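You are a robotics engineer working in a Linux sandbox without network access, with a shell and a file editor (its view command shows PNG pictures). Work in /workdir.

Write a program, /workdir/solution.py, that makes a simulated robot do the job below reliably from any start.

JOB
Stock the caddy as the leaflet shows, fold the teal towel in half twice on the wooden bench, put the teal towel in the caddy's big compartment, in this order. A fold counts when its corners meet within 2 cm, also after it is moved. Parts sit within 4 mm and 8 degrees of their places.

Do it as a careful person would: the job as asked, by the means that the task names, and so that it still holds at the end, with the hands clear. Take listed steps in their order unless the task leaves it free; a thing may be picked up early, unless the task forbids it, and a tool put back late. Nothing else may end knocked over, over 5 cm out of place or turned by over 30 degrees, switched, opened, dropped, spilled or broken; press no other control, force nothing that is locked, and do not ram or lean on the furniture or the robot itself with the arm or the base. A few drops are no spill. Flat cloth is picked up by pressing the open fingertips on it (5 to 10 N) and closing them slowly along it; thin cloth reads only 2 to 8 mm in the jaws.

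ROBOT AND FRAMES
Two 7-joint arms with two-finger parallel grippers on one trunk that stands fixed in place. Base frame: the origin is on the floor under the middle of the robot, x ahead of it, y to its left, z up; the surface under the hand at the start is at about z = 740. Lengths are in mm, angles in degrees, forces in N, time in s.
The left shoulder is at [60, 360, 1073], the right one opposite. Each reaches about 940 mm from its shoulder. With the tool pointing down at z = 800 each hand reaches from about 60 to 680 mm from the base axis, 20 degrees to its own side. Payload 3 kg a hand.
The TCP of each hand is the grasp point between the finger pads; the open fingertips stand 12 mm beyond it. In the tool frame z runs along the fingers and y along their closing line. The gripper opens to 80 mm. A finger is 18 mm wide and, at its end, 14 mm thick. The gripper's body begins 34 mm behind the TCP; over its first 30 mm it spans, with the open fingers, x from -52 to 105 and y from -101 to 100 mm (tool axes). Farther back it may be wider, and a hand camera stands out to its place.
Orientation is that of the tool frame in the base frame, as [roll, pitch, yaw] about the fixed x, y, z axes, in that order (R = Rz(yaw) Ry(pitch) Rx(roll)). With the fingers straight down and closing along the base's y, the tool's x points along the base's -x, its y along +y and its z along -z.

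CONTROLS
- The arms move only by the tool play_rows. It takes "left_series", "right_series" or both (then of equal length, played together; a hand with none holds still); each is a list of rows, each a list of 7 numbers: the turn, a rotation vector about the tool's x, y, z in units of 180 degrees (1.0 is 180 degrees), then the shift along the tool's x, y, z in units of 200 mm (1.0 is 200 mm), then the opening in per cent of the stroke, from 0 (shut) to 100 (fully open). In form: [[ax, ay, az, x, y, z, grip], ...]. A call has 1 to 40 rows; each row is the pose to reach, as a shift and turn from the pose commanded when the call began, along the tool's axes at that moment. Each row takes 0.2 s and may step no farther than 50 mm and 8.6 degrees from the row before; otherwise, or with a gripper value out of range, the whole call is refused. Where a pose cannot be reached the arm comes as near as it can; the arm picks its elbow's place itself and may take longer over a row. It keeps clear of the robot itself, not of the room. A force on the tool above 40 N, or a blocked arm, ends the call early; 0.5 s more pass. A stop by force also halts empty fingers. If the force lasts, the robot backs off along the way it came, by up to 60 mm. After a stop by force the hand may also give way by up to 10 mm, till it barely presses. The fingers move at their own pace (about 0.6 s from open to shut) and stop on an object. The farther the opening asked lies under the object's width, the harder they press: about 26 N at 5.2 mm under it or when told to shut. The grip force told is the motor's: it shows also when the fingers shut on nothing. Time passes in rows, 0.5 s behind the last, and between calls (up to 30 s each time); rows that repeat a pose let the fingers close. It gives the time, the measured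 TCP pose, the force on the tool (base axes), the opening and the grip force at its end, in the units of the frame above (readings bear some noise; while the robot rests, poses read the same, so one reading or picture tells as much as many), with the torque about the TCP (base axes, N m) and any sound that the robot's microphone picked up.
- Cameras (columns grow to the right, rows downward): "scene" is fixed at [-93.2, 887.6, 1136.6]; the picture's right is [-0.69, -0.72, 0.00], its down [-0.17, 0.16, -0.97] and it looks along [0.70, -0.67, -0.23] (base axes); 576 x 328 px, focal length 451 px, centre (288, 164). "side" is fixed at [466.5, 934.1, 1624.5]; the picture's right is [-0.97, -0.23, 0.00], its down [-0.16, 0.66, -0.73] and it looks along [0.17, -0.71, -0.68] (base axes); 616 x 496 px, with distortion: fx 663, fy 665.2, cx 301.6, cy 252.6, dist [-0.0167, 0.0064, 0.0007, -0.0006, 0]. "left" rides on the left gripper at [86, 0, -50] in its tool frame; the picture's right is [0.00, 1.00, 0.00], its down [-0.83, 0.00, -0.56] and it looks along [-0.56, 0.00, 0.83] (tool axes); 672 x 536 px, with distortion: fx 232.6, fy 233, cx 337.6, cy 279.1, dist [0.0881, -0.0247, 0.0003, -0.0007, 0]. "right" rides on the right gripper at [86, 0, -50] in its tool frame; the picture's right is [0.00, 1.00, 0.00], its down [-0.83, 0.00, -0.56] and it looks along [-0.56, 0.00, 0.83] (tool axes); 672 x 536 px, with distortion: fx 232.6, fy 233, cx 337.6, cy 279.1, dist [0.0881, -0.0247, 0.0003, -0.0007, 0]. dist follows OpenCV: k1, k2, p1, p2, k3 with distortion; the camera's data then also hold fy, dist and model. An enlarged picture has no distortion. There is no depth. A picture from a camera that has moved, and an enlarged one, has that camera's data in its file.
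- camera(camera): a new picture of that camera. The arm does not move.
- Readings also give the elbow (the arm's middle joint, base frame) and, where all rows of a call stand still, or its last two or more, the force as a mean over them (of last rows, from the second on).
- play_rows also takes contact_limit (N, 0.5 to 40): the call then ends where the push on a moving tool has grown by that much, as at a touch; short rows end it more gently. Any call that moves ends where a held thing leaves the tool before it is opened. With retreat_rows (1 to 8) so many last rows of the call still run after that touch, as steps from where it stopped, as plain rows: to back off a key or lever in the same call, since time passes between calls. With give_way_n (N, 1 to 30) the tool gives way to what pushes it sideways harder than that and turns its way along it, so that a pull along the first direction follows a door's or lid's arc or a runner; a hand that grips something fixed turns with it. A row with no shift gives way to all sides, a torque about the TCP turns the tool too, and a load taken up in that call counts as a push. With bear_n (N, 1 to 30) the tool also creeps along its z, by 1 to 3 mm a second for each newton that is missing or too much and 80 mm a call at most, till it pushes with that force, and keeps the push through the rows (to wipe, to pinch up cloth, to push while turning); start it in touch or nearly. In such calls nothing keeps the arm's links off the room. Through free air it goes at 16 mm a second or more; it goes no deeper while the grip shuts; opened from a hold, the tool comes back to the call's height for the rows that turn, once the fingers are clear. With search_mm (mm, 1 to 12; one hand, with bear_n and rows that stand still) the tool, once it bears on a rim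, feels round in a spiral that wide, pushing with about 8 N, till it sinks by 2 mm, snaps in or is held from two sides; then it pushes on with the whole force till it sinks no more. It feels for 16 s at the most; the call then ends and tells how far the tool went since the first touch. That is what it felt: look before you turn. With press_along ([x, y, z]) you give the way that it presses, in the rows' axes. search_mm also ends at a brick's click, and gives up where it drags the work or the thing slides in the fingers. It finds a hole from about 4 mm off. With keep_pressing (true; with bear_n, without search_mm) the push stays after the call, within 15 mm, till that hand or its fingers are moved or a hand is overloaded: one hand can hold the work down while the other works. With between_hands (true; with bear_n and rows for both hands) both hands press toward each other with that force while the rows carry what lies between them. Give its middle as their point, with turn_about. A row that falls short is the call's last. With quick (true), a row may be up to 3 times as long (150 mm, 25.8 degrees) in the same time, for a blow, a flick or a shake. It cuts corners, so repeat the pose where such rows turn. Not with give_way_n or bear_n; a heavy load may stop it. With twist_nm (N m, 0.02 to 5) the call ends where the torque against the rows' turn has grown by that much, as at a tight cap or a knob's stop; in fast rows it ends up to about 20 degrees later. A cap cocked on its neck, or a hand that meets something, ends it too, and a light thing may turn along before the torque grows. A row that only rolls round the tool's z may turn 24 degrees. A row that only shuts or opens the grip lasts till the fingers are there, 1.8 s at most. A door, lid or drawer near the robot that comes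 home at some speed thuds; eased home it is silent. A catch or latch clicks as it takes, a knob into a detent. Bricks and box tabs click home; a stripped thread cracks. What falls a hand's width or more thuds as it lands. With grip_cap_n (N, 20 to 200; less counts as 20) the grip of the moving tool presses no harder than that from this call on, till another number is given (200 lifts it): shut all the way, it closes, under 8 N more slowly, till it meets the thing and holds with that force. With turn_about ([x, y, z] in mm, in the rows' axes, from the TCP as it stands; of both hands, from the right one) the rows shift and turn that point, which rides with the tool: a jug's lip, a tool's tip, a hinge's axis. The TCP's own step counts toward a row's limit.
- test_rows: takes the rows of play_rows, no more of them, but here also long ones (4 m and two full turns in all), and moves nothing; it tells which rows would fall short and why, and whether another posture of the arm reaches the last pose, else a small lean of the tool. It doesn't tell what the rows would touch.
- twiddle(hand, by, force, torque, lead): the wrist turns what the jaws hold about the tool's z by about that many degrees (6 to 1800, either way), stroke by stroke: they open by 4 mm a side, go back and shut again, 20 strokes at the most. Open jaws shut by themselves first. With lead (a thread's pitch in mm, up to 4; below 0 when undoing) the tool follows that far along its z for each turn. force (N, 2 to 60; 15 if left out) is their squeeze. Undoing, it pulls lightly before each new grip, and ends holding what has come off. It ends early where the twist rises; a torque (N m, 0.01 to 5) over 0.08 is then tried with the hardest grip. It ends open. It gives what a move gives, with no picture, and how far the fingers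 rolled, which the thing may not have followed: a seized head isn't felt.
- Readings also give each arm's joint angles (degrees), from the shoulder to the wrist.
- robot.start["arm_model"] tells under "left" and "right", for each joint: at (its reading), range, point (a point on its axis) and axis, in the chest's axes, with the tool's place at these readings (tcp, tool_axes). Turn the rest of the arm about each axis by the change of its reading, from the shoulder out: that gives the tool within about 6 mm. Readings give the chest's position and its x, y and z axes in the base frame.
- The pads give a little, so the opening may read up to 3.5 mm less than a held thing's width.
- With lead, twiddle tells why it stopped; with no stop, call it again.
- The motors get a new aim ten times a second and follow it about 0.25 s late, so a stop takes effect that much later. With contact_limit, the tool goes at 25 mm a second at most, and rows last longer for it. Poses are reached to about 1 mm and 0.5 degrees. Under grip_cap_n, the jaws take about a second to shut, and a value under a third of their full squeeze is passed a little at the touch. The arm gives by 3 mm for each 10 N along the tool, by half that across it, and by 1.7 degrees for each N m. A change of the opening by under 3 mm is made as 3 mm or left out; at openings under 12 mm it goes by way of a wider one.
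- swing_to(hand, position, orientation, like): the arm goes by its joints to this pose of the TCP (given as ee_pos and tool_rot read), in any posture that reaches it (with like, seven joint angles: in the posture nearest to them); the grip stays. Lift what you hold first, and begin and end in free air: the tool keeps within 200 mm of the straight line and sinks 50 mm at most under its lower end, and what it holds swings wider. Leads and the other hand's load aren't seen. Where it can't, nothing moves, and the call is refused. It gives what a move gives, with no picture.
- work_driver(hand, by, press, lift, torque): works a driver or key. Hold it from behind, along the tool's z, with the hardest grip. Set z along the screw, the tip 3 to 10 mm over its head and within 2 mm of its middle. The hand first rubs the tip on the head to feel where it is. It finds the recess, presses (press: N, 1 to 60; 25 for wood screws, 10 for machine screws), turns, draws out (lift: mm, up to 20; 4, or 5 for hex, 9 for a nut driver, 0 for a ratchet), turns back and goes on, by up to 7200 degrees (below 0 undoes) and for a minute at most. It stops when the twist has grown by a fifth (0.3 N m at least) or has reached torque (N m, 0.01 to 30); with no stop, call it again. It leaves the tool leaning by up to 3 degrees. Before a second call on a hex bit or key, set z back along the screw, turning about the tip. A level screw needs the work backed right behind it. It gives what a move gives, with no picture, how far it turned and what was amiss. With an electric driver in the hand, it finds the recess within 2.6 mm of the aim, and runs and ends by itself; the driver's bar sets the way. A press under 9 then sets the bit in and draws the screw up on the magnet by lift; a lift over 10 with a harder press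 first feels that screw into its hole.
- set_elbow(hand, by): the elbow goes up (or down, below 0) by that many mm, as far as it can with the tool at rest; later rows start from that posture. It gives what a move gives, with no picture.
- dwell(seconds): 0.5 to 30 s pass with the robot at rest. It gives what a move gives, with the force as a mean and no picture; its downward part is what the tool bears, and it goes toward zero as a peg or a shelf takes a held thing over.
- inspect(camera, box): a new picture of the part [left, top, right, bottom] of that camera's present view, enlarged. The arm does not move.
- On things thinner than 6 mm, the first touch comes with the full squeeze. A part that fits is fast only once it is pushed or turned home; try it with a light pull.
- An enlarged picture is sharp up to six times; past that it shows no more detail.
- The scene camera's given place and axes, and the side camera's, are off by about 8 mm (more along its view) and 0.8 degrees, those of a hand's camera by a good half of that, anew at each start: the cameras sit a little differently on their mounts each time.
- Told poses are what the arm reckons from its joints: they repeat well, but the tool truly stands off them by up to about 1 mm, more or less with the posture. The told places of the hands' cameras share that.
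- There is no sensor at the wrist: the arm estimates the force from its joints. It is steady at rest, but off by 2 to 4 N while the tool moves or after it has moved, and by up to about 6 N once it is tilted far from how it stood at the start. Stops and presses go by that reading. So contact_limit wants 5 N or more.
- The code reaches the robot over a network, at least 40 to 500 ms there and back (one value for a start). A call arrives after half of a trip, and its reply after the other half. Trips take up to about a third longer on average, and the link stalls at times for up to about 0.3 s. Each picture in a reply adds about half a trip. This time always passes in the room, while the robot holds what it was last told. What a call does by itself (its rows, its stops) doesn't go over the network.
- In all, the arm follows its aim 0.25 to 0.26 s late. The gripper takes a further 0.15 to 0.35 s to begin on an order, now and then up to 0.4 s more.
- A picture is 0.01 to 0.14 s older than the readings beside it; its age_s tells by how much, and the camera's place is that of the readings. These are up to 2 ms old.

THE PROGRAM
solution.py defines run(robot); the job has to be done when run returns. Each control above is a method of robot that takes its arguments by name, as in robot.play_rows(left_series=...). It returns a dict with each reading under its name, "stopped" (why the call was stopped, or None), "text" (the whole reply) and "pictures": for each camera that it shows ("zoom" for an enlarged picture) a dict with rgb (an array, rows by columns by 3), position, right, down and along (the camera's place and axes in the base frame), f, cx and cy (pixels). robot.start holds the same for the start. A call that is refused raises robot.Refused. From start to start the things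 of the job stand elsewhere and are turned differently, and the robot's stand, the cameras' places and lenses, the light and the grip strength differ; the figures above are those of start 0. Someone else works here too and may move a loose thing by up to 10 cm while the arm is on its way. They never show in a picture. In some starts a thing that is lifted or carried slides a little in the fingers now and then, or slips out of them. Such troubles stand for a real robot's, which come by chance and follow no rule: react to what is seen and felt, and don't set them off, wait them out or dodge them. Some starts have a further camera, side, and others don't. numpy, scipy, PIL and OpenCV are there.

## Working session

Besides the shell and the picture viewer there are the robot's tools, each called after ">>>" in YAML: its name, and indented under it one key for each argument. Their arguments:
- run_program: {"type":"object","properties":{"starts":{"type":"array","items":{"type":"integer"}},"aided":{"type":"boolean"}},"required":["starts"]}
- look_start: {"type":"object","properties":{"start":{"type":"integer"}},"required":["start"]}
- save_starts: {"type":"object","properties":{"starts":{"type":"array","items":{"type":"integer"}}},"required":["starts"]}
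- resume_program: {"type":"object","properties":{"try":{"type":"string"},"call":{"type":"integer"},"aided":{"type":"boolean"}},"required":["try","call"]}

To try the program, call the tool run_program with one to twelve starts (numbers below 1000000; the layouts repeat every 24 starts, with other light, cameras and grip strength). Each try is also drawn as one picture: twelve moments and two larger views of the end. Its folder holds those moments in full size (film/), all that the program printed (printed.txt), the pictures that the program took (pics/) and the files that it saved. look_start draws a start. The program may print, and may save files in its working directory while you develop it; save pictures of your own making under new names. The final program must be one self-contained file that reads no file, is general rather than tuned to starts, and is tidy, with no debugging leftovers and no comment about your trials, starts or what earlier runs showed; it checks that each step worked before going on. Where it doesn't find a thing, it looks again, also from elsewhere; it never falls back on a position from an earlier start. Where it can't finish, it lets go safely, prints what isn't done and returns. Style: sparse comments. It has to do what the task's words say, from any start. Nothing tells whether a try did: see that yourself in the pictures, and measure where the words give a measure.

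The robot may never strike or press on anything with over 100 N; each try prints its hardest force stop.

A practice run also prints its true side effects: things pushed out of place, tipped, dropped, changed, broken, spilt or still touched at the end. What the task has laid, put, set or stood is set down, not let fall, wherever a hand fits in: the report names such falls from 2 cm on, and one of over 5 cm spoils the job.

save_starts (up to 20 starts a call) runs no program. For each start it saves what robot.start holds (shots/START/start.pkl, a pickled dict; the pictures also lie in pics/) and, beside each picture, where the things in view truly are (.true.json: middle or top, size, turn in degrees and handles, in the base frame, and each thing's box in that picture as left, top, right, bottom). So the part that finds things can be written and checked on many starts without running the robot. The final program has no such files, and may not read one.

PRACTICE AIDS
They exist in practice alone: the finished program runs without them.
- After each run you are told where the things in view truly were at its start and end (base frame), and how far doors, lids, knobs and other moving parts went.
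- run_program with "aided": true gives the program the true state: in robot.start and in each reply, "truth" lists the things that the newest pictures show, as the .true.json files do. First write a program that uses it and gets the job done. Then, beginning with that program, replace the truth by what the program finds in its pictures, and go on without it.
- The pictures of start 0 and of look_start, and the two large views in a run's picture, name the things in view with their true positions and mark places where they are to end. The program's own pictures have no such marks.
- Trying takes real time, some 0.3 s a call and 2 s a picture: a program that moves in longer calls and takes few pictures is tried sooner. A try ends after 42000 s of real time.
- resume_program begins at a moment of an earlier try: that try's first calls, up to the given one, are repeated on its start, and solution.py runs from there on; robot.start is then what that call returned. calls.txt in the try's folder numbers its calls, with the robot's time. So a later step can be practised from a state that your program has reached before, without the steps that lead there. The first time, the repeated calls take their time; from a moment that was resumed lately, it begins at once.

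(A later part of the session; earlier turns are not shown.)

```bash
cd /workdir; cat > tl.py <<'E'
import json,glob,pickle,sys
import numpy as np
def truth(s):
    th={}
    for f in sorted(glob.glob(f'shots/{s}/pics/*.true.json')):
        for t in json.load(open(f))['things']:
            th.setdefault(t['name'],t)
    return th
if __name__=='__main__':
  for s in range(24):
    d=pickle.load(open(f'shots/{s}/start.pkl','rb'))
    print('==',s,list(d['pictures']),d['left_ee_pos'],d['left_tool_rot'],d['right_ee_pos'],d['right_tool_rot'],d['chest position'], 'scene',d['pictures']['scene']['position'], d['pictures']['left']['rgb'].shape, d['pictures']['left']['f'])
    for n,t in sorted(truth(s).items()):
        print('   ',n,{k:v for k,v in t.items() if k not in('name','box','corners','foot_top_z')})
E
python3 tl.py | cut -c1-260
```

```text
== 0 ['scene', 'right', 'left', 'side'] [338.2, 674.9, 1075.6] [-180.0, 0.0, 179.9] [568.5, -189.3, 1066.7] [-180.0, 0.0, -180.0] [-0.0, 0.2, 1073.1] scene [ -93.2  887.6 1136.6] (536, 672, 3) 232.6
    blue bottle {'centre': [858.0, 351.0, 805.0], 'size': [36.0, 35.0, 122.0], 'yaw': -90.0, 'tilt': 0}
    caddy's big compartment {'top': [712.0, 136.0, 744.0], 'size': [214.0, 208.0], 'yaw': -110.0}
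    green brush {'centre': [652.0, 425.0, 758.0], 'size': [21.0, 21.0, 154.0], 'yaw': -90.0, 'tilt': 90}
    grey caddy {'centre': [726.0, 94.0, 762.0], 'size': [290.0, 270.0, 45.0], 'yaw': -110.0, 'tilt': 0}
    orange bottle {'centre': [858.0, 419.0, 805.0], 'size': [36.0, 35.0, 122.0], 'yaw': -90.0, 'tilt': 0}
    pink jar {'centre': [784.0, 421.0, 768.0], 'size': [44.0, 43.0, 48.0], 'yaw': -90.0, 'tilt': 0}
    purple jar {'centre': [784.0, 349.0, 768.0], 'size': [44.0, 43.0, 48.0], 'yaw': -90.0, 'tilt': 0}
    red brush {'centre': [652.0, 385.0, 758.0], 'size': [21.0, 21.0, 154.0], 'yaw': -90.0, 'tilt': 90}
    teal towel {'centre': [691.0, -304.0, 759.0], 'top_z': 794.0, 'own_corners': [[695.0, -267.0, 742.0], [781.0, -342.0, 741.0], [719.0, -344.0, 783.0], [552.0, -250.0, 741.0]], 'lies_open': 0.34}
    wooden bench {'top': [930.0, 150.0, 740.0], 'size': [1230.0, 810.0], 'yaw': -90.0}
    yellow brush {'centre': [652.0, 345.0, 758.0], 'size': [21.0, 21.0, 154.0], 'yaw': -90.0, 'tilt': 90}
== 1 ['scene', 'right', 'left', 'side'] [436.7, 748.5, 999.6] [179.9, 0.0, 180.0] [467.7, -216.9, 1021.4] [180.0, 0.0, -180.0] [-0.0, -0.3, 1073.0] scene [  97.2 -723.  1092.9] (536, 672, 3) 232.6
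    blue bottle {'centre': [908.0, 301.0, 805.0], 'size': [36.0, 35.0, 122.0], 'yaw': -90.0, 'tilt': 0}
    caddy's big compartment {'top': [776.0, 89.0, 744.0], 'size': [214.0, 208.0], 'yaw': -123.0}
    green brush {'centre': [702.0, 375.0, 758.0], 'size': [21.0, 21.0, 154.0], 'yaw': -90.0, 'tilt': 90}
    grey caddy {'centre': [780.0, 45.0, 762.0], 'size': [290.0, 270.0, 45.0], 'yaw': -123.0, 'tilt': 0}
    orange bottle {'centre': [876.0, 518.0, 801.0], 'size': [36.0, 35.0, 122.0], 'yaw': 46.0, 'tilt': 0}
    pink jar {'centre': [834.0, 371.0, 768.0], 'size': [44.0, 43.0, 48.0], 'yaw': -90.0, 'tilt': 0}
    purple jar {'centre': [834.0, 299.0, 768.0], 'size': [44.0, 43.0, 48.0], 'yaw': -90.0, 'tilt': 0}
    red brush {'centre': [702.0, 335.0, 758.0], 'size': [21.0, 21.0, 154.0], 'yaw': -90.0, 'tilt': 90}
    teal towel {'centre': [733.0, -300.0, 762.0], 'top_z': 800.0, 'own_corners': [[749.0, -280.0, 741.0], [816.0, -365.0, 744.0], [764.0, -330.0, 788.0], [599.0, -251.0, 741.0]], 'lies_open': 0.29}
    wooden bench {'top': [980.0, 100.0, 740.0], 'size': [1230.0, 810.0], 'yaw': -90.0}
    yellow brush {'centre': [702.0, 295.0, 758.0], 'size': [21.0, 21.0, 154.0], 'yaw': -90.0, 'tilt': 90}
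== 2 ['scene', 'right', 'left', 'side'] [332.0, 680.2, 994.1] [179.9, 0.0, -179.9] [640.7, -165.7, 1089.4] [-180.0, 0.0, 179.9] [0.2, -0.2, 1073.0] scene [ 331.3 1127.7 1193.6] (536, 672, 3) 232.6
    blue bottle {'centre': [908.0, 351.0, 805.0], 'size': [36.0, 35.0, 122.0], 'yaw': -90.0, 'tilt': 0}
    caddy's big compartment {'top': [776.0, 168.0, 744.0], 'size': [214.0, 208.0], 'yaw': -92.0}
    green brush {'centre': [702.0, 425.0, 758.0], 'size': [21.0, 21.0, 154.0], 'yaw': -90.0, 'tilt': 90}
    grey caddy {'centre': [802.0, 132.0, 762.0], 'size': [290.0, 270.0, 45.0], 'yaw': -92.0, 'tilt': 0}
    orange bottle {'centre': [901.0, 475.0, 801.0], 'size': [36.0, 35.0, 122.0], 'yaw': -121.0, 'tilt': 0}
    pink jar {'centre': [834.0, 421.0, 768.0], 'size': [44.0, 43.0, 48.0], 'yaw': -90.0, 'tilt': 0}
    purple jar {'centre': [834.0, 349.0, 768.0], 'size': [44.0, 43.0, 48.0], 'yaw': -90.0, 'tilt': 0}
    red brush {'centre': [702.0, 385.0, 758.0], 'size': [21.0, 21.0, 154.0], 'yaw': -90.0, 'tilt': 90}
    teal towel {'centre': [701.0, -235.0, 761.0], 'top_z': 798.0, 'own_corners': [[719.0, -247.0, 741.0], [729.0, -325.0, 741.0], [712.0, -287.0, 778.0], [614.0, -123.0, 741.0]], 'lies_open': 0.31}
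    wooden bench {'top': [980.0, 150.0, 740.0], 'size': [1230.0, 810.0], 'yaw': -90.0}
    yellow brush {'centre': [702.0, 345.0, 758.0], 'size': [21.0, 21.0, 154.0], 'yaw': -90.0, 'tilt': 90}
== 3 ['scene', 'right', 'left', 'side'] [462.3, 224.6, 1072.3] [179.9, 0.0, 179.6] [525.5, -194.3, 1059.5] [-180.0, 0.0, 179.9] [0.2, -0.0, 1073.0] scene [ 142.6  755.8 1297.6] (536, 672, 3) 232.6
    blue bottle {'centre': [846.0, 293.0, 805.0], 'size': [36.0, 35.0, 122.0], 'yaw': 167.0, 'tilt': 0}
    caddy's big compartment {'top': [780.0, 16.0, 744.0], 'size': [214.0, 208.0], 'yaw': 105.0}
    green brush {'centre': [652.0, 375.0, 758.0], 'size': [21.0, 21.0, 154.0], 'yaw': -90.0, 'tilt': 90}
    grey caddy {'centre': [744.0, 43.0, 762.0], 'size': [290.0, 270.0, 45.0], 'yaw': 105.0, 'tilt': 0}
    orange bottle {'centre': [860.0, 420.0, 801.0], 'size': [36.0, 35.0, 122.0], 'yaw': -21.0, 'tilt': 0}
    pink jar {'centre': [784.0, 371.0, 768.0], 'size': [44.0, 43.0, 48.0], 'yaw': -90.0, 'tilt': 0}
    purple jar {'centre': [784.0, 299.0, 768.0], 'size': [44.0, 43.0, 48.0], 'yaw': -90.0, 'tilt': 0}
    red brush {'centre': [652.0, 335.0, 758.0], 'size': [21.0, 21.0, 154.0], 'yaw': -90.0, 'tilt': 90}
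    teal towel {'centre': [671.0, -364.0, 758.0], 'top_z': 792.0, 'own_corners': [[691.0, -338.0, 741.0], [737.0, -435.0, 741.0], [688.0, -403.0, 791.0], [577.0, -264.0, 741.0]], 'lies_open': 0.29}
    white drying tray {'centre': [730.0, 334.0, 749.0], 'size': [130.0, 330.0, 19.0], 'yaw': -90.0, 'tilt': 0}
    wooden bench {'top': [930.0, 100.0, 740.0], 'size': [1230.0, 810.0], 'yaw': -90.0}
    yellow brush {'centre': [652.0, 295.0, 758.0], 'size': [21.0, 21.0, 154.0], 'yaw': -90.0, 'tilt': 90}
== 4 ['scene', 'right', 'left', 'side'] [531.2, 266.0, 1046.0] [-180.0, 0.0, 179.9] [503.8, -179.7, 1068.5] [180.0, -0.1, 179.9] [0.1, 0.2, 1073.2] scene [-109.8  988.  1199.9] (536, 672, 3) 232.6
    blue bottle {'centre': [840.0, 314.0, 805.0], 'size': [36.0, 35.0, 122.0], 'yaw': 94.0, 'tilt': 0}
    caddy's big compartment {'top': [749.0, -21.0, 744.0], 'size': [214.0, 208.0], 'yaw': 84.0}
    green brush {'centre': [652.0, 375.0, 758.0], 'size': [21.0, 21.0, 154.0], 'yaw': -90.0, 'tilt': 90}
    grey caddy {'centre': [724.0, 17.0, 762.0], 'size': [290.0, 270.0, 45.0], 'yaw': 84.0, 'tilt': 0}
    orange bottle {'centre': [858.0, 369.0, 805.0], 'size': [36.0, 35.0, 122.0], 'yaw': -90.0, 'tilt': 0}
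    pink jar {'centre': [784.0, 371.0, 768.0], 'size': [44.0, 43.0, 48.0], 'yaw': -90.0, 'tilt': 0}
    purple jar {'centre': [784.0, 299.0, 768.0], 'size': [44.0, 43.0, 48.0], 'yaw': -90.0, 'tilt': 0}
    red brush {'centre': [652.0, 335.0, 758.0], 'size': [21.0, 21.0, 154.0], 'yaw': -90.0, 'tilt': 90}
    teal towel {'centre': [694.0, -329.0, 760.0], 'top_z': 795.0, 'own_corners': [[721.0, -332.0, 741.0], [739.0, -429.0, 741.0], [687.0, -382.0, 781.0], [625.0, -211.0, 741.0]], 'lies_open': 0.31}
    white drying tray {'centre': [730.0, 335.0, 749.0], 'size': [130.0, 330.0, 19.0], 'yaw': -90.0, 'tilt': 0}
    wooden bench {'top': [930.0, 100.0, 740.0], 'size': [1230.0, 810.0], 'yaw': -90.0}
    yellow brush {'centre': [652.0, 295.0, 758.0], 'size': [21.0, 21.0, 154.0], 'yaw': -90.0, 'tilt': 90}
== 5 ['scene', 'right', 'left', 'side'] [603.2, 258.6, 1022.4] [180.0, -0.1, 179.9] [438.1, -269.7, 985.3] [-180.0, 0.1, 180.0] [-0.2, 0.1, 1072.9] scene [ 249.3  816.3 1229.9] (536, 672, 3) 232.6
    blue bottle {'centre': [858.0, 201.0, 805.0], 'size': [36.0, 35.0, 122.0], 'yaw': -90.0, 'tilt': 0}
    caddy's big compartment {'top': [759.0, 16.0, 744.0], 'size': [214.0, 208.0], 'yaw': -162.0}
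    green brush {'centre': [652.0, 275.0, 758.0], 'size': [21.0, 21.0, 154.0], 'yaw': -90.0, 'tilt': 90}
    grey caddy {'centre': [735.0, -21.0, 762.0], 'size': [290.0, 270.0, 45.0], 'yaw': -162.0, 'tilt': 0}
    orange bottle {'centre': [821.0, 390.0, 801.0], 'size': [36.0, 35.0, 122.0], 'yaw': 63.0, 'tilt': 0}
    pink jar {'centre': [784.0, 271.0, 768.0], 'size': [44.0, 43.0, 48.0], 'yaw': -90.0, 'tilt': 0}
    purple jar {'centre': [784.0, 199.0, 768.0], 'size': [44.0, 43.0, 48.0], 'yaw': -90.0, 'tilt': 0}
    red brush {'centre': [652.0, 235.0, 758.0], 'size': [21.0, 21.0, 154.0], 'yaw': -90.0, 'tilt': 90}
    teal towel {'centre': [709.0, -463.0, 763.0], 'top_z': 802.0, 'own_corners': [[725.0, -443.0, 741.0], [760.0, -536.0, 741.0], [735.0, -499.0, 793.0], [600.0, -396.0, 741.0]], 'lies_open': 0.26}
    white drying tray {'centre': [730.0, 235.0, 749.0], 'size': [130.0, 330.0, 19.0], 'yaw': -90.0, 'tilt': 0}
    wooden bench {'top': [930.0, 0.0, 740.0], 'size': [1230.0, 810.0], 'yaw': -90.0}
    yellow brush {'centre': [652.0, 195.0, 758.0], 'size': [21.0, 21.0, 154.0], 'yaw': -90.0, 'tilt': 90}
== 6 ['scene', 'right', 'left', 'side'] [475.6, 350.0, 1039.7] [-180.0, 0.0, 180.0] [589.0, -159.8, 1004.2] [-180.0, 0.0, 179.9] [0.1, -0.1, 1072.9] scene [  57.5  844.4 1265.2] (536, 672, 3) 232.6
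    blue bottle {'centre': [858.0, 351.0, 805.0], 'size': [36.0, 35.0, 122.0], 'yaw': -90.0, 'tilt': 0}
    caddy's big compartment {'top': [673.0, 176.0, 744.0], 'size': [214.0, 208.0], 'yaw': -90.0}
    green brush {'centre': [652.0, 425.0, 758.0], 'size': [21.0, 21.0, 154.0], 'yaw': -90.0, 'tilt': 90}
    grey caddy {'centre': [701.0, 140.0, 762.0], 'size': [290.0, 270.0, 45.0], 'yaw': -90.0, 'tilt': 0}
    orange bottle {'centre': [828.0, 550.0, 801.0], 'size': [36.0, 35.0, 122.0], 'yaw': 118.0, 'tilt': 0}
    pink jar {'centre': [784.0, 421.0, 768.0], 'size': [44.0, 43.0, 48.0], 'yaw': -90.0, 'tilt': 0}
    purple jar {'centre': [784.0, 349.0, 768.0], 'size': [44.0, 43.0, 48.0], 'yaw': -90.0, 'tilt': 0}
    red brush {'centre': [652.0, 385.0, 758.0], 'size': [21.0, 21.0, 154.0], 'yaw': -90.0, 'tilt': 90}
    teal towel {'centre': [737.0, -293.0, 761.0], 'top_z': 794.0, 'own_corners': [[758.0, -289.0, 741.0], [810.0, -362.0, 741.0], [766.0, -322.0, 794.0], [628.0, -208.0, 741.0]], 'lies_open': 0.3}
    white drying tray {'centre': [730.0, 385.0, 749.0], 'size': [130.0, 330.0, 19.0], 'yaw': -90.0, 'tilt': 0}
    wooden bench {'top': [930.0, 150.0, 740.0], 'size': [1230.0, 810.0], 'yaw': -90.0}
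    yellow brush {'centre': [652.0, 345.0, 758.0], 'size': [21.0, 21.0, 154.0], 'yaw': -90.0, 'tilt': 90}
== 7 ['scene', 'right', 'left', 'side'] [621.3, 243.0, 1010.2] [-180.0, 0.0, 180.0] [606.1, -224.2, 991.7] [180.0, 0.0, 180.0] [-0.1, -0.1, 1073.1] scene [  17.5 -712.9 1078.6] (536, 672, 3) 232.6
    blue bottle {'centre': [843.0, 291.0, 805.0], 'size': [36.0, 35.0, 122.0], 'yaw': 85.0, 'tilt': 0}
    caddy's big compartment {'top': [714.0, -2.0, 744.0], 'size': [214.0, 208.0], 'yaw': 27.0}
    green brush {'centre': [652.0, 375.0, 758.0], 'size': [21.0, 21.0, 154.0], 'yaw': -90.0, 'tilt': 90}
    grey caddy {'centre': [733.0, 38.0, 762.0], 'size': [290.0, 270.0, 45.0], 'yaw': 27.0, 'tilt': 0}
    orange bottle {'centre': [858.0, 369.0, 805.0], 'size': [36.0, 35.0, 122.0], 'yaw': -90.0, 'tilt': 0}
    pink jar {'centre': [784.0, 371.0, 768.0], 'size': [44.0, 43.0, 48.0], 'yaw': -90.0, 'tilt': 0}
    purple jar {'centre': [784.0, 299.0, 768.0], 'size': [44.0, 43.0, 48.0], 'yaw': -90.0, 'tilt': 0}
    red brush {'centre': [652.0, 335.0, 758.0], 'size': [21.0, 21.0, 154.0], 'yaw': -90.0, 'tilt': 90}
    teal towel {'centre': [748.0, -288.0, 762.0], 'top_z': 796.0, 'own_corners': [[769.0, -292.0, 741.0], [812.0, -361.0, 741.0], [767.0, -331.0, 794.0], [670.0, -170.0, 741.0]], 'lies_open': 0.31}
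    white drying tray {'centre': [730.0, 335.0, 749.0], 'size': [130.0, 330.0, 19.0], 'yaw': -90.0, 'tilt': 0}
    wooden bench {'top': [930.0, 100.0, 740.0], 'size': [1230.0, 810.0], 'yaw': -90.0}
    yellow brush {'centre': [652.0, 295.0, 758.0], 'size': [21.0, 21.0, 154.0], 'yaw': -90.0, 'tilt': 90}
== 8 ['scene', 'right', 'left', 'side'] [486.9, 290.7, 1037.5] [-180.0, 0.0, 179.8] [615.8, -248.5, 1052.0] [180.0, 0.0, 180.0] [-0.0, 0.1, 1073.1] scene [ 239.4  908.4 1109.8] (536, 672, 3) 232.6
    blue bottle {'centre': [858.0, 301.0, 805.0], 'size': [36.0, 35.0, 122.0], 'yaw': -90.0, 'tilt': 0}
    caddy's big compartment {'top': [677.0, 97.0, 744.0], 'size': [214.0, 208.0], 'yaw': -76.0}
    green brush {'centre': [652.0, 375.0, 758.0], 'size': [21.0, 21.0, 154.0], 'yaw': -90.0, 'tilt': 90}
    grey caddy {'centre': [713.0, 70.0, 762.0], 'size': [290.0, 270.0, 45.0], 'yaw': -76.0, 'tilt': 0}
    orange bottle {'centre': [824.0, 456.0, 801.0], 'size': [36.0, 35.0, 122.0], 'yaw': 86.0, 'tilt': 0}
    pink jar {'centre': [784.0, 371.0, 768.0], 'size': [44.0, 43.0, 48.0], 'yaw': -90.0, 'tilt': 0}
    purple jar {'centre': [784.0, 299.0, 768.0], 'size': [44.0, 43.0, 48.0], 'yaw': -90.0, 'tilt': 0}
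    red brush {'centre': [652.0, 335.0, 758.0], 'size': [21.0, 21.0, 154.0], 'yaw': -90.0, 'tilt': 90}
    teal towel {'centre': [660.0, -402.0, 759.0], 'top_z': 795.0, 'own_corners': [[673.0, -369.0, 741.0], [749.0, -450.0, 741.0], [686.0, -431.0, 788.0], [526.0, -356.0, 741.0]], 'lies_open': 0.29}
    white drying tray {'centre': [730.0, 335.0, 749.0], 'size': [130.0, 330.0, 19.0], 'yaw': -90.0, 'tilt': 0}
    wooden bench {'top': [930.0, 100.0, 740.0], 'size': [1230.0, 810.0], 'yaw': -90.0}
    yellow brush {'centre': [652.0, 295.0, 758.0], 'size': [21.0, 21.0, 154.0], 'yaw': -90.0, 'tilt': 90}
== 9 ['scene', 'right', 'left', 'side'] [516.7, 338.8, 1038.3] [180.0, 0.0, -180.0] [631.3, -186.7, 1049.7] [180.0, 0.0, -180.0] [-0.1, -0.0, 1073.0] scene [ 187.6  890.4 1229. ] (536, 672, 3) 232.6
    blue bottle {'centre': [908.0, 351.0, 805.0], 'size': [36.0, 35.0, 122.0], 'yaw': -90.0, 'tilt': 0}
    caddy's big compartment {'top': [780.0, 144.0, 744.0], 'size': [214.0, 208.0], 'yaw': -110.0}
    green brush {'centre': [702.0, 425.0, 758.0], 'size': [21.0, 21.0, 154.0], 'yaw': -90.0, 'tilt': 90}
    grey caddy {'centre': [795.0, 101.0, 762.0], 'size': [290.0, 270.0, 45.0], 'yaw': -110.0, 'tilt': 0}
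    orange bottle {'centre': [916.0, 526.0, 801.0], 'size': [36.0, 35.0, 122.0], 'yaw': 66.0, 'tilt': 0}
    pink jar {'centre': [834.0, 421.0, 768.0], 'size': [44.0, 43.0, 48.0], 'yaw': -90.0, 'tilt': 0}
    purple jar {'centre': [834.0, 349.0, 768.0], 'size': [44.0, 43.0, 48.0], 'yaw': -90.0, 'tilt': 0}
    red brush {'centre': [702.0, 385.0, 758.0], 'size': [21.0, 21.0, 154.0], 'yaw': -90.0, 'tilt': 90}
    teal towel {'centre': [753.0, -281.0, 761.0], 'top_z': 793.0, 'own_corners': [[775.0, -280.0, 741.0], [816.0, -344.0, 756.0], [765.0, -334.0, 781.0], [689.0, -170.0, 741.0]], 'lies_open': 0.28}
    white drying tray {'centre': [780.0, 385.0, 749.0], 'size': [130.0, 330.0, 19.0], 'yaw': -90.0, 'tilt': 0}
    wooden bench {'top': [980.0, 150.0, 740.0], 'size': [1230.0, 810.0], 'yaw': -90.0}
    yellow brush {'centre': [702.0, 345.0, 758.0], 'size': [21.0, 21.0, 154.0], 'yaw': -90.0, 'tilt': 90}
== 10 ['scene', 'right', 'left', 'side'] [460.8, 723.5, 981.1] [-180.0, 0.0, 179.9] [570.1, -203.8, 1070.5] [-179.8, 0.0, -179.7] [-0.1, -0.1, 1073.0] scene [  48.9 -782.6 1098.1] (536, 672, 3) 232.6
< truncated lines 129-177 >
..., 758.0], 'size': [21.0, 21.0, 154.0], 'yaw': -90.0, 'tilt': 90}
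== 14 ['scene', 'right', 'left', 'side'] [642.2, 238.1, 989.9] [180.0, 0.1, 180.0] [521.5, -177.0, 1074.5] [-180.0, 0.0, -180.0] [-0.1, 0.1, 1072.9] scene [  231.9 -1281.9  1251.3] (536, 672, 3) 232.6
    blue bottle {'centre': [858.0, 251.0, 805.0], 'size': [36.0, 35.0, 122.0], 'yaw': -90.0, 'tilt': 0}
    caddy's big compartment {'top': [686.0, 45.0, 744.0], 'size': [214.0, 208.0], 'yaw': -79.0}
    green brush {'centre': [652.0, 325.0, 758.0], 'size': [21.0, 21.0, 154.0], 'yaw': -90.0, 'tilt': 90}
    grey caddy {'centre': [720.0, 16.0, 762.0], 'size': [290.0, 270.0, 45.0], 'yaw': -79.0, 'tilt': 0}
    orange bottle {'centre': [887.0, 391.0, 801.0], 'size': [36.0, 35.0, 122.0], 'yaw': 49.0, 'tilt': 0}
    pink jar {'centre': [784.0, 321.0, 768.0], 'size': [44.0, 43.0, 48.0], 'yaw': -90.0, 'tilt': 0}
    purple jar {'centre': [784.0, 249.0, 768.0], 'size': [44.0, 43.0, 48.0], 'yaw': -90.0, 'tilt': 0}
    red brush {'centre': [652.0, 285.0, 758.0], 'size': [21.0, 21.0, 154.0], 'yaw': -90.0, 'tilt': 90}
    teal towel {'centre': [744.0, -402.0, 759.0], 'top_z': 795.0, 'own_corners': [[762.0, -409.0, 741.0], [774.0, -503.0, 741.0], [735.0, -454.0, 781.0], [688.0, -275.0, 741.0]], 'lies_open': 0.31}
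    white drying tray {'centre': [730.0, 285.0, 749.0], 'size': [130.0, 330.0, 19.0], 'yaw': -90.0, 'tilt': 0}
    wooden bench {'top': [930.0, 50.0, 740.0], 'size': [1230.0, 810.0], 'yaw': -90.0}
    yellow brush {'centre': [652.0, 245.0, 758.0], 'size': [21.0, 21.0, 154.0], 'yaw': -90.0, 'tilt': 90}
== 15 ['scene', 'right', 'left', 'side'] [394.7, 614.2, 992.0] [179.9, 0.1, 180.0] [456.1, -277.3, 999.7] [179.9, -0.1, 179.9] [-0.0, -0.0, 1073.0] scene [ 348.9 -915.3 1272.6] (536, 672, 3) 232.6
    blue bottle {'centre': [858.0, 201.0, 805.0], 'size': [36.0, 35.0, 122.0], 'yaw': -90.0, 'tilt': 0}
    caddy's big compartment {'top': [782.0, -65.0, 744.0], 'size': [214.0, 208.0], 'yaw': 142.0}
    green brush {'centre': [652.0, 275.0, 758.0], 'size': [21.0, 21.0, 154.0], 'yaw': -90.0, 'tilt': 90}
    grey caddy {'centre': [738.0, -65.0, 762.0], 'size': [290.0, 270.0, 45.0], 'yaw': 142.0, 'tilt': 0}
    orange bottle {'centre': [932.0, 357.0, 801.0], 'size': [36.0, 35.0, 122.0], 'yaw': -46.0, 'tilt': 0}
    pink jar {'centre': [784.0, 271.0, 768.0], 'size': [44.0, 43.0, 48.0], 'yaw': -90.0, 'tilt': 0}
    purple jar {'centre': [784.0, 199.0, 768.0], 'size': [44.0, 43.0, 48.0], 'yaw': -90.0, 'tilt': 0}
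    red brush {'centre': [652.0, 235.0, 758.0], 'size': [21.0, 21.0, 154.0], 'yaw': -90.0, 'tilt': 90}
    teal towel {'centre': [680.0, -484.0, 761.0], 'top_z': 798.0, 'own_corners': [[697.0, -478.0, 742.0], [758.0, -555.0, 741.0], [713.0, -519.0, 796.0], [566.0, -396.0, 741.0]], 'lies_open': 0.3}
    wooden bench {'top': [930.0, 0.0, 740.0], 'size': [1230.0, 810.0], 'yaw': -90.0}
    yellow brush {'centre': [652.0, 195.0, 758.0], 'size': [21.0, 21.0, 154.0], 'yaw': -90.0, 'tilt': 90}
== 16 ['scene', 'right', 'left', 'side'] [641.5, 216.5, 1020.4] [-179.9, 0.1, 180.0] [603.9, -304.5, 1035.1] [180.0, -0.1, 179.9] [-0.1, -0.0, 1073.1] scene [  84.7 -808.8 1174.4] (536, 672, 3) 232.6
    blue bottle {'centre': [845.0, 202.0, 801.0], 'size': [36.0, 35.0, 122.0], 'yaw': -33.0, 'tilt': 0}
    caddy's big compartment {'top': [699.0, -59.0, 744.0], 'size': [214.0, 208.0], 'yaw': 8.0}
    green brush {'centre': [652.0, 325.0, 758.0], 'size': [21.0, 21.0, 154.0], 'yaw': -90.0, 'tilt': 90}
    grey caddy {'centre': [730.0, -27.0, 762.0], 'size': [290.0, 270.0, 45.0], 'yaw': 8.0, 'tilt': 0}
    orange bottle {'centre': [858.0, 319.0, 805.0], 'size': [36.0, 35.0, 122.0], 'yaw': -90.0, 'tilt': 0}
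    pink jar {'centre': [784.0, 321.0, 768.0], 'size': [44.0, 43.0, 48.0], 'yaw': -90.0, 'tilt': 0}
    purple jar {'centre': [784.0, 249.0, 768.0], 'size': [44.0, 43.0, 48.0], 'yaw': -90.0, 'tilt': 0}
    red brush {'centre': [652.0, 285.0, 758.0], 'size': [21.0, 21.0, 154.0], 'yaw': -90.0, 'tilt': 90}
    teal towel {'centre': [712.0, -384.0, 760.0], 'top_z': 793.0, 'own_corners': [[727.0, -360.0, 741.0], [802.0, -414.0, 754.0], [753.0, -421.0, 765.0], [597.0, -332.0, 741.0]], 'lies_open': 0.31}
    white drying tray {'centre': [730.0, 285.0, 749.0], 'size': [130.0, 330.0, 19.0], 'yaw': -90.0, 'tilt': 0}
    wooden bench {'top': [930.0, 50.0, 740.0], 'size': [1230.0, 810.0], 'yaw': -90.0}
    yellow brush {'centre': [652.0, 245.0, 758.0], 'size': [21.0, 21.0, 154.0], 'yaw': -90.0, 'tilt': 90}
== 17 ['scene', 'right', 'left', 'side'] [605.3, 235.9, 1024.6] [-180.0, 0.0, 180.0] [575.7, -293.0, 1024.7] [-180.0, 0.0, -180.0] [-0.0, -0.1, 1072.9] scene [  533.  -1013.1  1212.9] (536, 672, 3) 232.6
    blue bottle {'centre': [858.0, 201.0, 805.0], 'size': [36.0, 35.0, 122.0], 'yaw': -90.0, 'tilt': 0}
    caddy's big compartment {'top': [736.0, 1.0, 744.0], 'size': [214.0, 208.0], 'yaw': -121.0}
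    green brush {'centre': [652.0, 275.0, 758.0], 'size': [21.0, 21.0, 154.0], 'yaw': -90.0, 'tilt': 90}
    grey caddy {'centre': [741.0, -44.0, 762.0], 'size': [290.0, 270.0, 45.0], 'yaw': -121.0, 'tilt': 0}
    orange bottle {'centre': [864.0, 347.0, 801.0], 'size': [36.0, 35.0, 122.0], 'yaw': -133.0, 'tilt': 0}
    pink jar {'centre': [784.0, 271.0, 768.0], 'size': [44.0, 43.0, 48.0], 'yaw': -90.0, 'tilt': 0}
    purple jar {'centre': [784.0, 199.0, 768.0], 'size': [44.0, 43.0, 48.0], 'yaw': -90.0, 'tilt': 0}
    red brush {'centre': [652.0, 235.0, 758.0], 'size': [21.0, 21.0, 154.0], 'yaw': -90.0, 'tilt': 90}
    teal towel {'centre': [769.0, -411.0, 761.0], 'top_z': 795.0, 'own_corners': [[787.0, -421.0, 741.0], [771.0, -494.0, 742.0], [802.0, -441.0, 789.0], [709.0, -292.0, 741.0]], 'lies_open': 0.26}
    white drying tray {'centre': [730.0, 235.0, 749.0], 'size': [130.0, 330.0, 19.0], 'yaw': -90.0, 'tilt': 0}
    wooden bench {'top': [930.0, 0.0, 740.0], 'size': [1230.0, 810.0], 'yaw': -90.0}
    yellow brush {'centre': [652.0, 195.0, 758.0], 'size': [21.0, 21.0, 154.0], 'yaw': -90.0, 'tilt': 90}
== 18 ['scene', 'right', 'left', 'side'] [651.0, 186.1, 1012.1] [180.0, -0.2, 180.0] [517.8, -254.3, 1046.6] [180.0, 0.0, -180.0] [0.1, -0.1, 1072.9] scene [  41.1 -782.8 1109.1] (536, 672, 3) 232.6
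    blue bottle {'centre': [858.0, 201.0, 805.0], 'size': [36.0, 35.0, 122.0], 'yaw': -90.0, 'tilt': 0}
    caddy's big compartment {'top': [780.0, -71.0, 744.0], 'size': [214.0, 208.0], 'yaw': 124.0}
    green brush {'centre': [652.0, 275.0, 758.0], 'size': [21.0, 21.0, 154.0], 'yaw': -90.0, 'tilt': 90}
    grey caddy {'centre': [738.0, -57.0, 762.0], 'size': [290.0, 270.0, 45.0], 'yaw': 124.0, 'tilt': 0}
    orange bottle {'centre': [839.0, 383.0, 801.0], 'size': [36.0, 35.0, 122.0], 'yaw': 124.0, 'tilt': 0}
    pink jar {'centre': [784.0, 271.0, 768.0], 'size': [44.0, 43.0, 48.0], 'yaw': -90.0, 'tilt': 0}
    purple jar {'centre': [784.0, 199.0, 768.0], 'size': [44.0, 43.0, 48.0], 'yaw': -90.0, 'tilt': 0}
    red brush {'centre': [652.0, 235.0, 758.0], 'size': [21.0, 21.0, 154.0], 'yaw': -90.0, 'tilt': 90}
    teal towel {'centre': [714.0, -494.0, 761.0], 'top_z': 795.0, 'own_corners': [[724.0, -475.0, 741.0], [806.0, -534.0, 741.0], [747.0, -526.0, 787.0], [582.0, -446.0, 741.0]], 'lies_open': 0.31}
    white drying tray {'centre': [730.0, 235.0, 749.0], 'size': [130.0, 330.0, 19.0], 'yaw': -90.0, 'tilt': 0}
    wooden bench {'top': [930.0, 0.0, 740.0], 'size': [1230.0, 810.0], 'yaw': -90.0}
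    yellow brush {'centre': [652.0, 195.0, 758.0], 'size': [21.0, 21.0, 154.0], 'yaw': -90.0, 'tilt': 90}
== 19 ['scene', 'right', 'left', 'side'] [441.5, 743.7, 1021.8] [-180.0, 0.0, 180.0] [635.7, -192.1, 1014.0] [-180.0, 0.0, 179.9] [-0.1, 0.1, 1073.0] scene [ 346.9 -903.5 1152.9] (536, 672, 3) 232.6
    blue bottle {'centre': [861.0, 312.0, 805.0], 'size': [36.0, 35.0, 122.0], 'yaw': -123.0, 'tilt': 0}
    caddy's big compartment {'top': [760.0, 101.0, 744.0], 'size': [214.0, 208.0], 'yaw': -169.0}
    green brush {'centre': [652.0, 375.0, 758.0], 'size': [21.0, 21.0, 154.0], 'yaw': -90.0, 'tilt': 90}
    grey caddy {'centre': [731.0, 67.0, 762.0], 'size': [290.0, 270.0, 45.0], 'yaw': -169.0, 'tilt': 0}
    orange bottle {'centre': [858.0, 369.0, 805.0], 'size': [36.0, 35.0, 122.0], 'yaw': -90.0, 'tilt': 0}
    pink jar {'centre': [784.0, 371.0, 768.0], 'size': [44.0, 43.0, 48.0], 'yaw': -90.0, 'tilt': 0}
    purple jar {'centre': [784.0, 299.0, 768.0], 'size': [44.0, 43.0, 48.0], 'yaw': -90.0, 'tilt': 0}
    red brush {'centre': [652.0, 335.0, 758.0], 'size': [21.0, 21.0, 154.0], 'yaw': -90.0, 'tilt': 90}
    teal towel {'centre': [672.0, -261.0, 761.0], 'top_z': 797.0, 'own_corners': [[682.0, -240.0, 741.0], [732.0, -328.0, 741.0], [714.0, -281.0, 787.0], [559.0, -172.0, 741.0]], 'lies_open': 0.28}
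    wooden bench {'top': [930.0, 100.0, 740.0], 'size': [1230.0, 810.0], 'yaw': -90.0}
    yellow brush {'centre': [652.0, 295.0, 758.0], 'size': [21.0, 21.0, 154.0], 'yaw': -90.0, 'tilt': 90}
== 20 ['scene', 'right', 'left', 'side'] [315.4, 693.3, 1015.3] [-180.0, 0.0, 180.0] [595.4, -173.9, 996.7] [-180.0, 0.0, -180.0] [0.0, -0.1, 1073.2] scene [ 140.1 -712.1 1087.3] (536, 672, 3) 232.6
    blue bottle {'centre': [858.0, 401.0, 805.0], 'size': [36.0, 35.0, 122.0], 'yaw': -90.0, 'tilt': 0}
    caddy's big compartment {'top': [744.0, 199.0, 744.0], 'size': [214.0, 208.0], 'yaw': -124.0}
    green brush {'centre': [652.0, 475.0, 758.0], 'size': [21.0, 21.0, 154.0], 'yaw': -90.0, 'tilt': 90}
    grey caddy {'centre': [748.0, 154.0, 762.0], 'size': [290.0, 270.0, 45.0], 'yaw': -124.0, 'tilt': 0}
    orange bottle {'centre': [855.0, 454.0, 805.0], 'size': [36.0, 35.0, 122.0], 'yaw': -99.0, 'tilt': 0}
    pink jar {'centre': [784.0, 471.0, 768.0], 'size': [44.0, 43.0, 48.0], 'yaw': -90.0, 'tilt': 0}
    purple jar {'centre': [784.0, 399.0, 768.0], 'size': [44.0, 43.0, 48.0], 'yaw': -90.0, 'tilt': 0}
    red brush {'centre': [652.0, 435.0, 758.0], 'size': [21.0, 21.0, 154.0], 'yaw': -90.0, 'tilt': 90}
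    teal towel {'centre': [675.0, -213.0, 759.0], 'top_z': 804.0, 'own_corners': [[693.0, -212.0, 741.0], [728.0, -285.0, 741.0], [656.0, -280.0, 775.0], [610.0, -79.0, 741.0]], 'lies_open': 0.32}
    wooden bench {'top': [930.0, 200.0, 740.0], 'size': [1230.0, 810.0], 'yaw': -90.0}
    yellow brush {'centre': [652.0, 395.0, 758.0], 'size': [21.0, 21.0, 154.0], 'yaw': -90.0, 'tilt': 90}
== 21 ['scene', 'right', 'left', 'side'] [631.1, 277.7, 1026.4] [-180.0, 0.0, -180.0] [472.5, -220.0, 1082.4] [-179.9, -0.1, 179.9] [-0.1, 0.1, 1073.2] scene [  158.4 -1160.8  1413.4] (536, 672, 3) 232.6
    blue bottle {'centre': [858.0, 251.0, 805.0], 'size': [36.0, 35.0, 122.0], 'yaw': -90.0, 'tilt': 0}
    caddy's big compartment {'top': [756.0, 36.0, 744.0], 'size': [214.0, 208.0], 'yaw': -165.0}
    green brush {'centre': [652.0, 325.0, 758.0], 'size': [21.0, 21.0, 154.0], 'yaw': -90.0, 'tilt': 90}
    grey caddy {'centre': [729.0, -1.0, 762.0], 'size': [290.0, 270.0, 45.0], 'yaw': -165.0, 'tilt': 0}
    orange bottle {'centre': [902.0, 416.0, 801.0], 'size': [36.0, 35.0, 122.0], 'yaw': 96.0, 'tilt': 0}
    pink jar {'centre': [784.0, 321.0, 768.0], 'size': [44.0, 43.0, 48.0], 'yaw': -90.0, 'tilt': 0}
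    purple jar {'centre': [784.0, 249.0, 768.0], 'size': [44.0, 43.0, 48.0], 'yaw': -90.0, 'tilt': 0}
    red brush {'centre': [652.0, 285.0, 758.0], 'size': [21.0, 21.0, 154.0], 'yaw': -90.0, 'tilt': 90}
    teal towel {'centre': [712.0, -405.0, 761.0], 'top_z': 796.0, 'own_corners': [[725.0, -366.0, 741.0], [786.0, -460.0, 741.0], [722.0, -458.0, 788.0], [601.0, -316.0, 741.0]], 'lies_open': 0.31}
    white drying tray {'centre': [730.0, 285.0, 749.0], 'size': [130.0, 330.0, 19.0], 'yaw': -90.0, 'tilt': 0}
    wooden bench {'top': [930.0, 50.0, 740.0], 'size': [1230.0, 810.0], 'yaw': -90.0}
    yellow brush {'centre': [652.0, 245.0, 758.0], 'size': [21.0, 21.0, 154.0], 'yaw': -90.0, 'tilt': 90}
== 22 ['scene', 'right', 'left', 'side'] [537.7, 423.9, 1052.6] [180.0, 0.0, 179.9] [575.0, -127.2, 1069.7] [-179.9, -0.1, 179.9] [-0.0, -0.2, 1072.9] scene [ 533.6 -801.  1296.3] (536, 672, 3) 232.6
    blue bottle {'centre': [858.0, 401.0, 805.0], 'size': [36.0, 35.0, 122.0], 'yaw': -90.0, 'tilt': 0}
    caddy's big compartment {'top': [668.0, 192.0, 744.0], 'size': [214.0, 208.0], 'yaw': -80.0}
    green brush {'centre': [652.0, 475.0, 758.0], 'size': [21.0, 21.0, 154.0], 'yaw': -90.0, 'tilt': 90}
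    grey caddy {'centre': [702.0, 162.0, 762.0], 'size': [290.0, 270.0, 45.0], 'yaw': -80.0, 'tilt': 0}
    orange bottle {'centre': [825.0, 577.0, 801.0], 'size': [36.0, 35.0, 122.0], 'yaw': 90.0, 'tilt': 0}
    pink jar {'centre': [784.0, 471.0, 768.0], 'size': [44.0, 43.0, 48.0], 'yaw': -90.0, 'tilt': 0}
    purple jar {'centre': [784.0, 399.0, 768.0], 'size': [44.0, 43.0, 48.0], 'yaw': -90.0, 'tilt': 0}
    red brush {'centre': [652.0, 435.0, 758.0], 'size': [21.0, 21.0, 154.0], 'yaw': -90.0, 'tilt': 90}
    teal towel {'centre': [669.0, -221.0, 759.0], 'top_z': 796.0, 'own_corners': [[694.0, -191.0, 741.0], [755.0, -284.0, 741.0], [635.0, -312.0, 767.0], [578.0, -135.0, 741.0]], 'lies_open': 0.35}
    white drying tray {'centre': [730.0, 435.0, 749.0], 'size': [130.0, 330.0, 19.0], 'yaw': -90.0, 'tilt': 0}
    wooden bench {'top': [930.0, 200.0, 740.0], 'size': [1230.0, 810.0], 'yaw': -90.0}
    yellow brush {'centre': [652.0, 395.0, 758.0], 'size': [21.0, 21.0, 154.0], 'yaw': -90.0, 'tilt': 90}
== 23 ['scene', 'right', 'left', 'side'] [609.3, 188.3, 1066.6] [180.0, 0.0, -180.0] [497.7, -282.4, 1011.2] [180.0, 0.0, 179.8] [0.1, 0.2, 1073.0] scene [ 139.   720.8 1095.9] (536, 672, 3) 232.6
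    blue bottle {'centre': [858.0, 251.0, 805.0], 'size': [36.0, 35.0, 122.0], 'yaw': -90.0, 'tilt': 0}
    caddy's big compartment {'top': [783.0, -55.0, 744.0], 'size': [214.0, 208.0], 'yaw': 80.0}
    green brush {'centre': [652.0, 325.0, 758.0], 'size': [21.0, 21.0, 154.0], 'yaw': -90.0, 'tilt': 90}
    grey caddy {'centre': [761.0, -15.0, 762.0], 'size': [290.0, 270.0, 45.0], 'yaw': 80.0, 'tilt': 0}
    orange bottle {'centre': [858.0, 319.0, 805.0], 'size': [36.0, 35.0, 122.0], 'yaw': -90.0, 'tilt': 0}
    pink jar {'centre': [784.0, 321.0, 768.0], 'size': [44.0, 43.0, 48.0], 'yaw': -90.0, 'tilt': 0}
    purple jar {'centre': [784.0, 249.0, 768.0], 'size': [44.0, 43.0, 48.0], 'yaw': -90.0, 'tilt': 0}
    red brush {'centre': [652.0, 285.0, 758.0], 'size': [21.0, 21.0, 154.0], 'yaw': -90.0, 'tilt': 90}
    teal towel {'centre': [675.0, -389.0, 760.0], 'top_z': 798.0, 'own_corners': [[693.0, -357.0, 744.0], [747.0, -450.0, 741.0], [688.0, -429.0, 793.0], [582.0, -299.0, 741.0]], 'lies_open': 0.3}
    white drying tray {'centre': [730.0, 285.0, 749.0], 'size': [130.0, 330.0, 19.0], 'yaw': -90.0, 'tilt': 0}
    wooden bench {'top': [930.0, 50.0, 740.0], 'size': [1230.0, 810.0], 'yaw': -90.0}
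    yellow brush {'centre': [652.0, 245.0, 758.0], 'size': [21.0, 21.0, 154.0], 'yaw': -90.0, 'tilt': 90}
```

```bash
cd /workdir; cat > tl2.py <<'E'
from tl import *
for s in range(24):
    d=pickle.load(open(f'shots/{s}/start.pkl','rb'))
    t=truth(s)
    f=lambda n:(tuple(int(x) for x in t[n]['centre'][:2]) if n in t else None)
    print(s,'bench',t['wooden bench']['top'][:2],'caddy',f('grey caddy'),t['grey caddy']['yaw'],'blue',f('blue bottle'),'or',f('orange bottle'),'redbr',f('red brush'),'pink',f('pink jar'),'purp',f('purple jar'),'towel',f('teal towel'), len(t))
E
python3 tl2.py
python3 -c "
import cv2,numpy as np
for cam,W in (('side',4),('right',4)):
  for k in range(2):
    ims=[cv2.resize(cv2.imread(f'shots/{s}/pics/000_{cam}.png'),(500,400),interpolation=cv2.INTER_AREA) for s in range(12*k,12*k+12)]
    for i,im in enumerate(ims): cv2.putText(im,str(12*k+i),(5,25),0,0.9,(0,0,255),2)
    cv2.imwrite(f'pics/m_{cam}{k}.jpg',np.vstack([np.hstack(ims[r*4:r*4+4]) for r in range(3)]))
"
```

```text
0 bench [930.0, 150.0] caddy (726, 94) -110.0 blue (858, 351) or (858, 419) redbr (652, 385) pink (784, 421) purp (784, 349) towel (691, -304) 11
1 bench [980.0, 100.0] caddy (780, 45) -123.0 blue (908, 301) or (876, 518) redbr (702, 335) pink (834, 371) purp (834, 299) towel (733, -300) 11
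2 bench [980.0, 150.0] caddy (802, 132) -92.0 blue (908, 351) or (901, 475) redbr (702, 385) pink (834, 421) purp (834, 349) towel (701, -235) 11
3 bench [930.0, 100.0] caddy (744, 43) 105.0 blue (846, 293) or (860, 420) redbr (652, 335) pink (784, 371) purp (784, 299) towel (671, -364) 12
4 bench [930.0, 100.0] caddy (724, 17) 84.0 blue (840, 314) or (858, 369) redbr (652, 335) pink (784, 371) purp (784, 299) towel (694, -329) 12
5 bench [930.0, 0.0] caddy (735, -21) -162.0 blue (858, 201) or (821, 390) redbr (652, 235) pink (784, 271) purp (784, 199) towel (709, -463) 12
6 bench [930.0, 150.0] caddy (701, 140) -90.0 blue (858, 351) or (828, 550) redbr (652, 385) pink (784, 421) purp (784, 349) towel (737, -293) 12
7 bench [930.0, 100.0] caddy (733, 38) 27.0 blue (843, 291) or (858, 369) redbr (652, 335) pink (784, 371) purp (784, 299) towel (748, -288) 12
8 bench [930.0, 100.0] caddy (713, 70) -76.0 blue (858, 301) or (824, 456) redbr (652, 335) pink (784, 371) purp (784, 299) towel (660, -402) 12
9 bench [980.0, 150.0] caddy (795, 101) -110.0 blue (908, 351) or (916, 526) redbr (702, 385) pink (834, 421) purp (834, 349) towel (753, -281) 12
10 bench [930.0, 50.0] caddy (720, 27) -13.0 blue (841, 241) or (878, 401) redbr (652, 285) pink (784, 321) purp (784, 249) towel (743, -430) 11
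11 bench [930.0, 50.0] caddy (736, -32) 68.0 blue (859, 260) or (880, 420) redbr (652, 285) pink (784, 321) purp (784, 249) towel (685, -424) 12
12 bench [930.0, 150.0] caddy (728, 109) -178.0 blue (858, 351) or (881, 508) redbr (652, 385) pink (784, 421) purp (784, 349) towel (719, -330) 12
13 bench [930.0, 150.0] caddy (702, 123) -78.0 blue (858, 351) or (853, 526) redbr (652, 385) pink (784, 421) purp (784, 349) towel (670, -253) 11
14 bench [930.0, 50.0] caddy (720, 16) -79.0 blue (858, 251) or (887, 391) redbr (652, 285) pink (784, 321) purp (784, 249) towel (744, -402) 12
15 bench [930.0, 0.0] caddy (738, -65) 142.0 blue (858, 201) or (932, 357) redbr (652, 235) pink (784, 271) purp (784, 199) towel (680, -484) 11
16 bench [930.0, 50.0] caddy (730, -27) 8.0 blue (845, 202) or (858, 319) redbr (652, 285) pink (784, 321) purp (784, 249) towel (712, -384) 12
17 bench [930.0, 0.0] caddy (741, -44) -121.0 blue (858, 201) or (864, 347) redbr (652, 235) pink (784, 271) purp (784, 199) towel (769, -411) 12
18 bench [930.0, 0.0] caddy (738, -57) 124.0 blue (858, 201) or (839, 383) redbr (652, 235) pink (784, 271) purp (784, 199) towel (714, -494) 12
19 bench [930.0, 100.0] caddy (731, 67) -169.0 blue (861, 312) or (858, 369) redbr (652, 335) pink (784, 371) purp (784, 299) towel (672, -261) 11
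20 bench [930.0, 200.0] caddy (748, 154) -124.0 blue (858, 401) or (855, 454) redbr (652, 435) pink (784, 471) purp (784, 399) towel (675, -213) 11
21 bench [930.0, 50.0] caddy (729, -1) -165.0 blue (858, 251) or (902, 416) redbr (652, 285) pink (784, 321) purp (784, 249) towel (712, -405) 12
22 bench [930.0, 200.0] caddy (702, 162) -80.0 blue (858, 401) or (825, 577) redbr (652, 435) pink (784, 471) purp (784, 399) towel (669, -221) 12
23 bench [930.0, 50.0] caddy (761, -15) 80.0 blue (858, 251) or (858, 319) redbr (652, 285) pink (784, 321) purp (784, 249) towel (675, -389) 12
```

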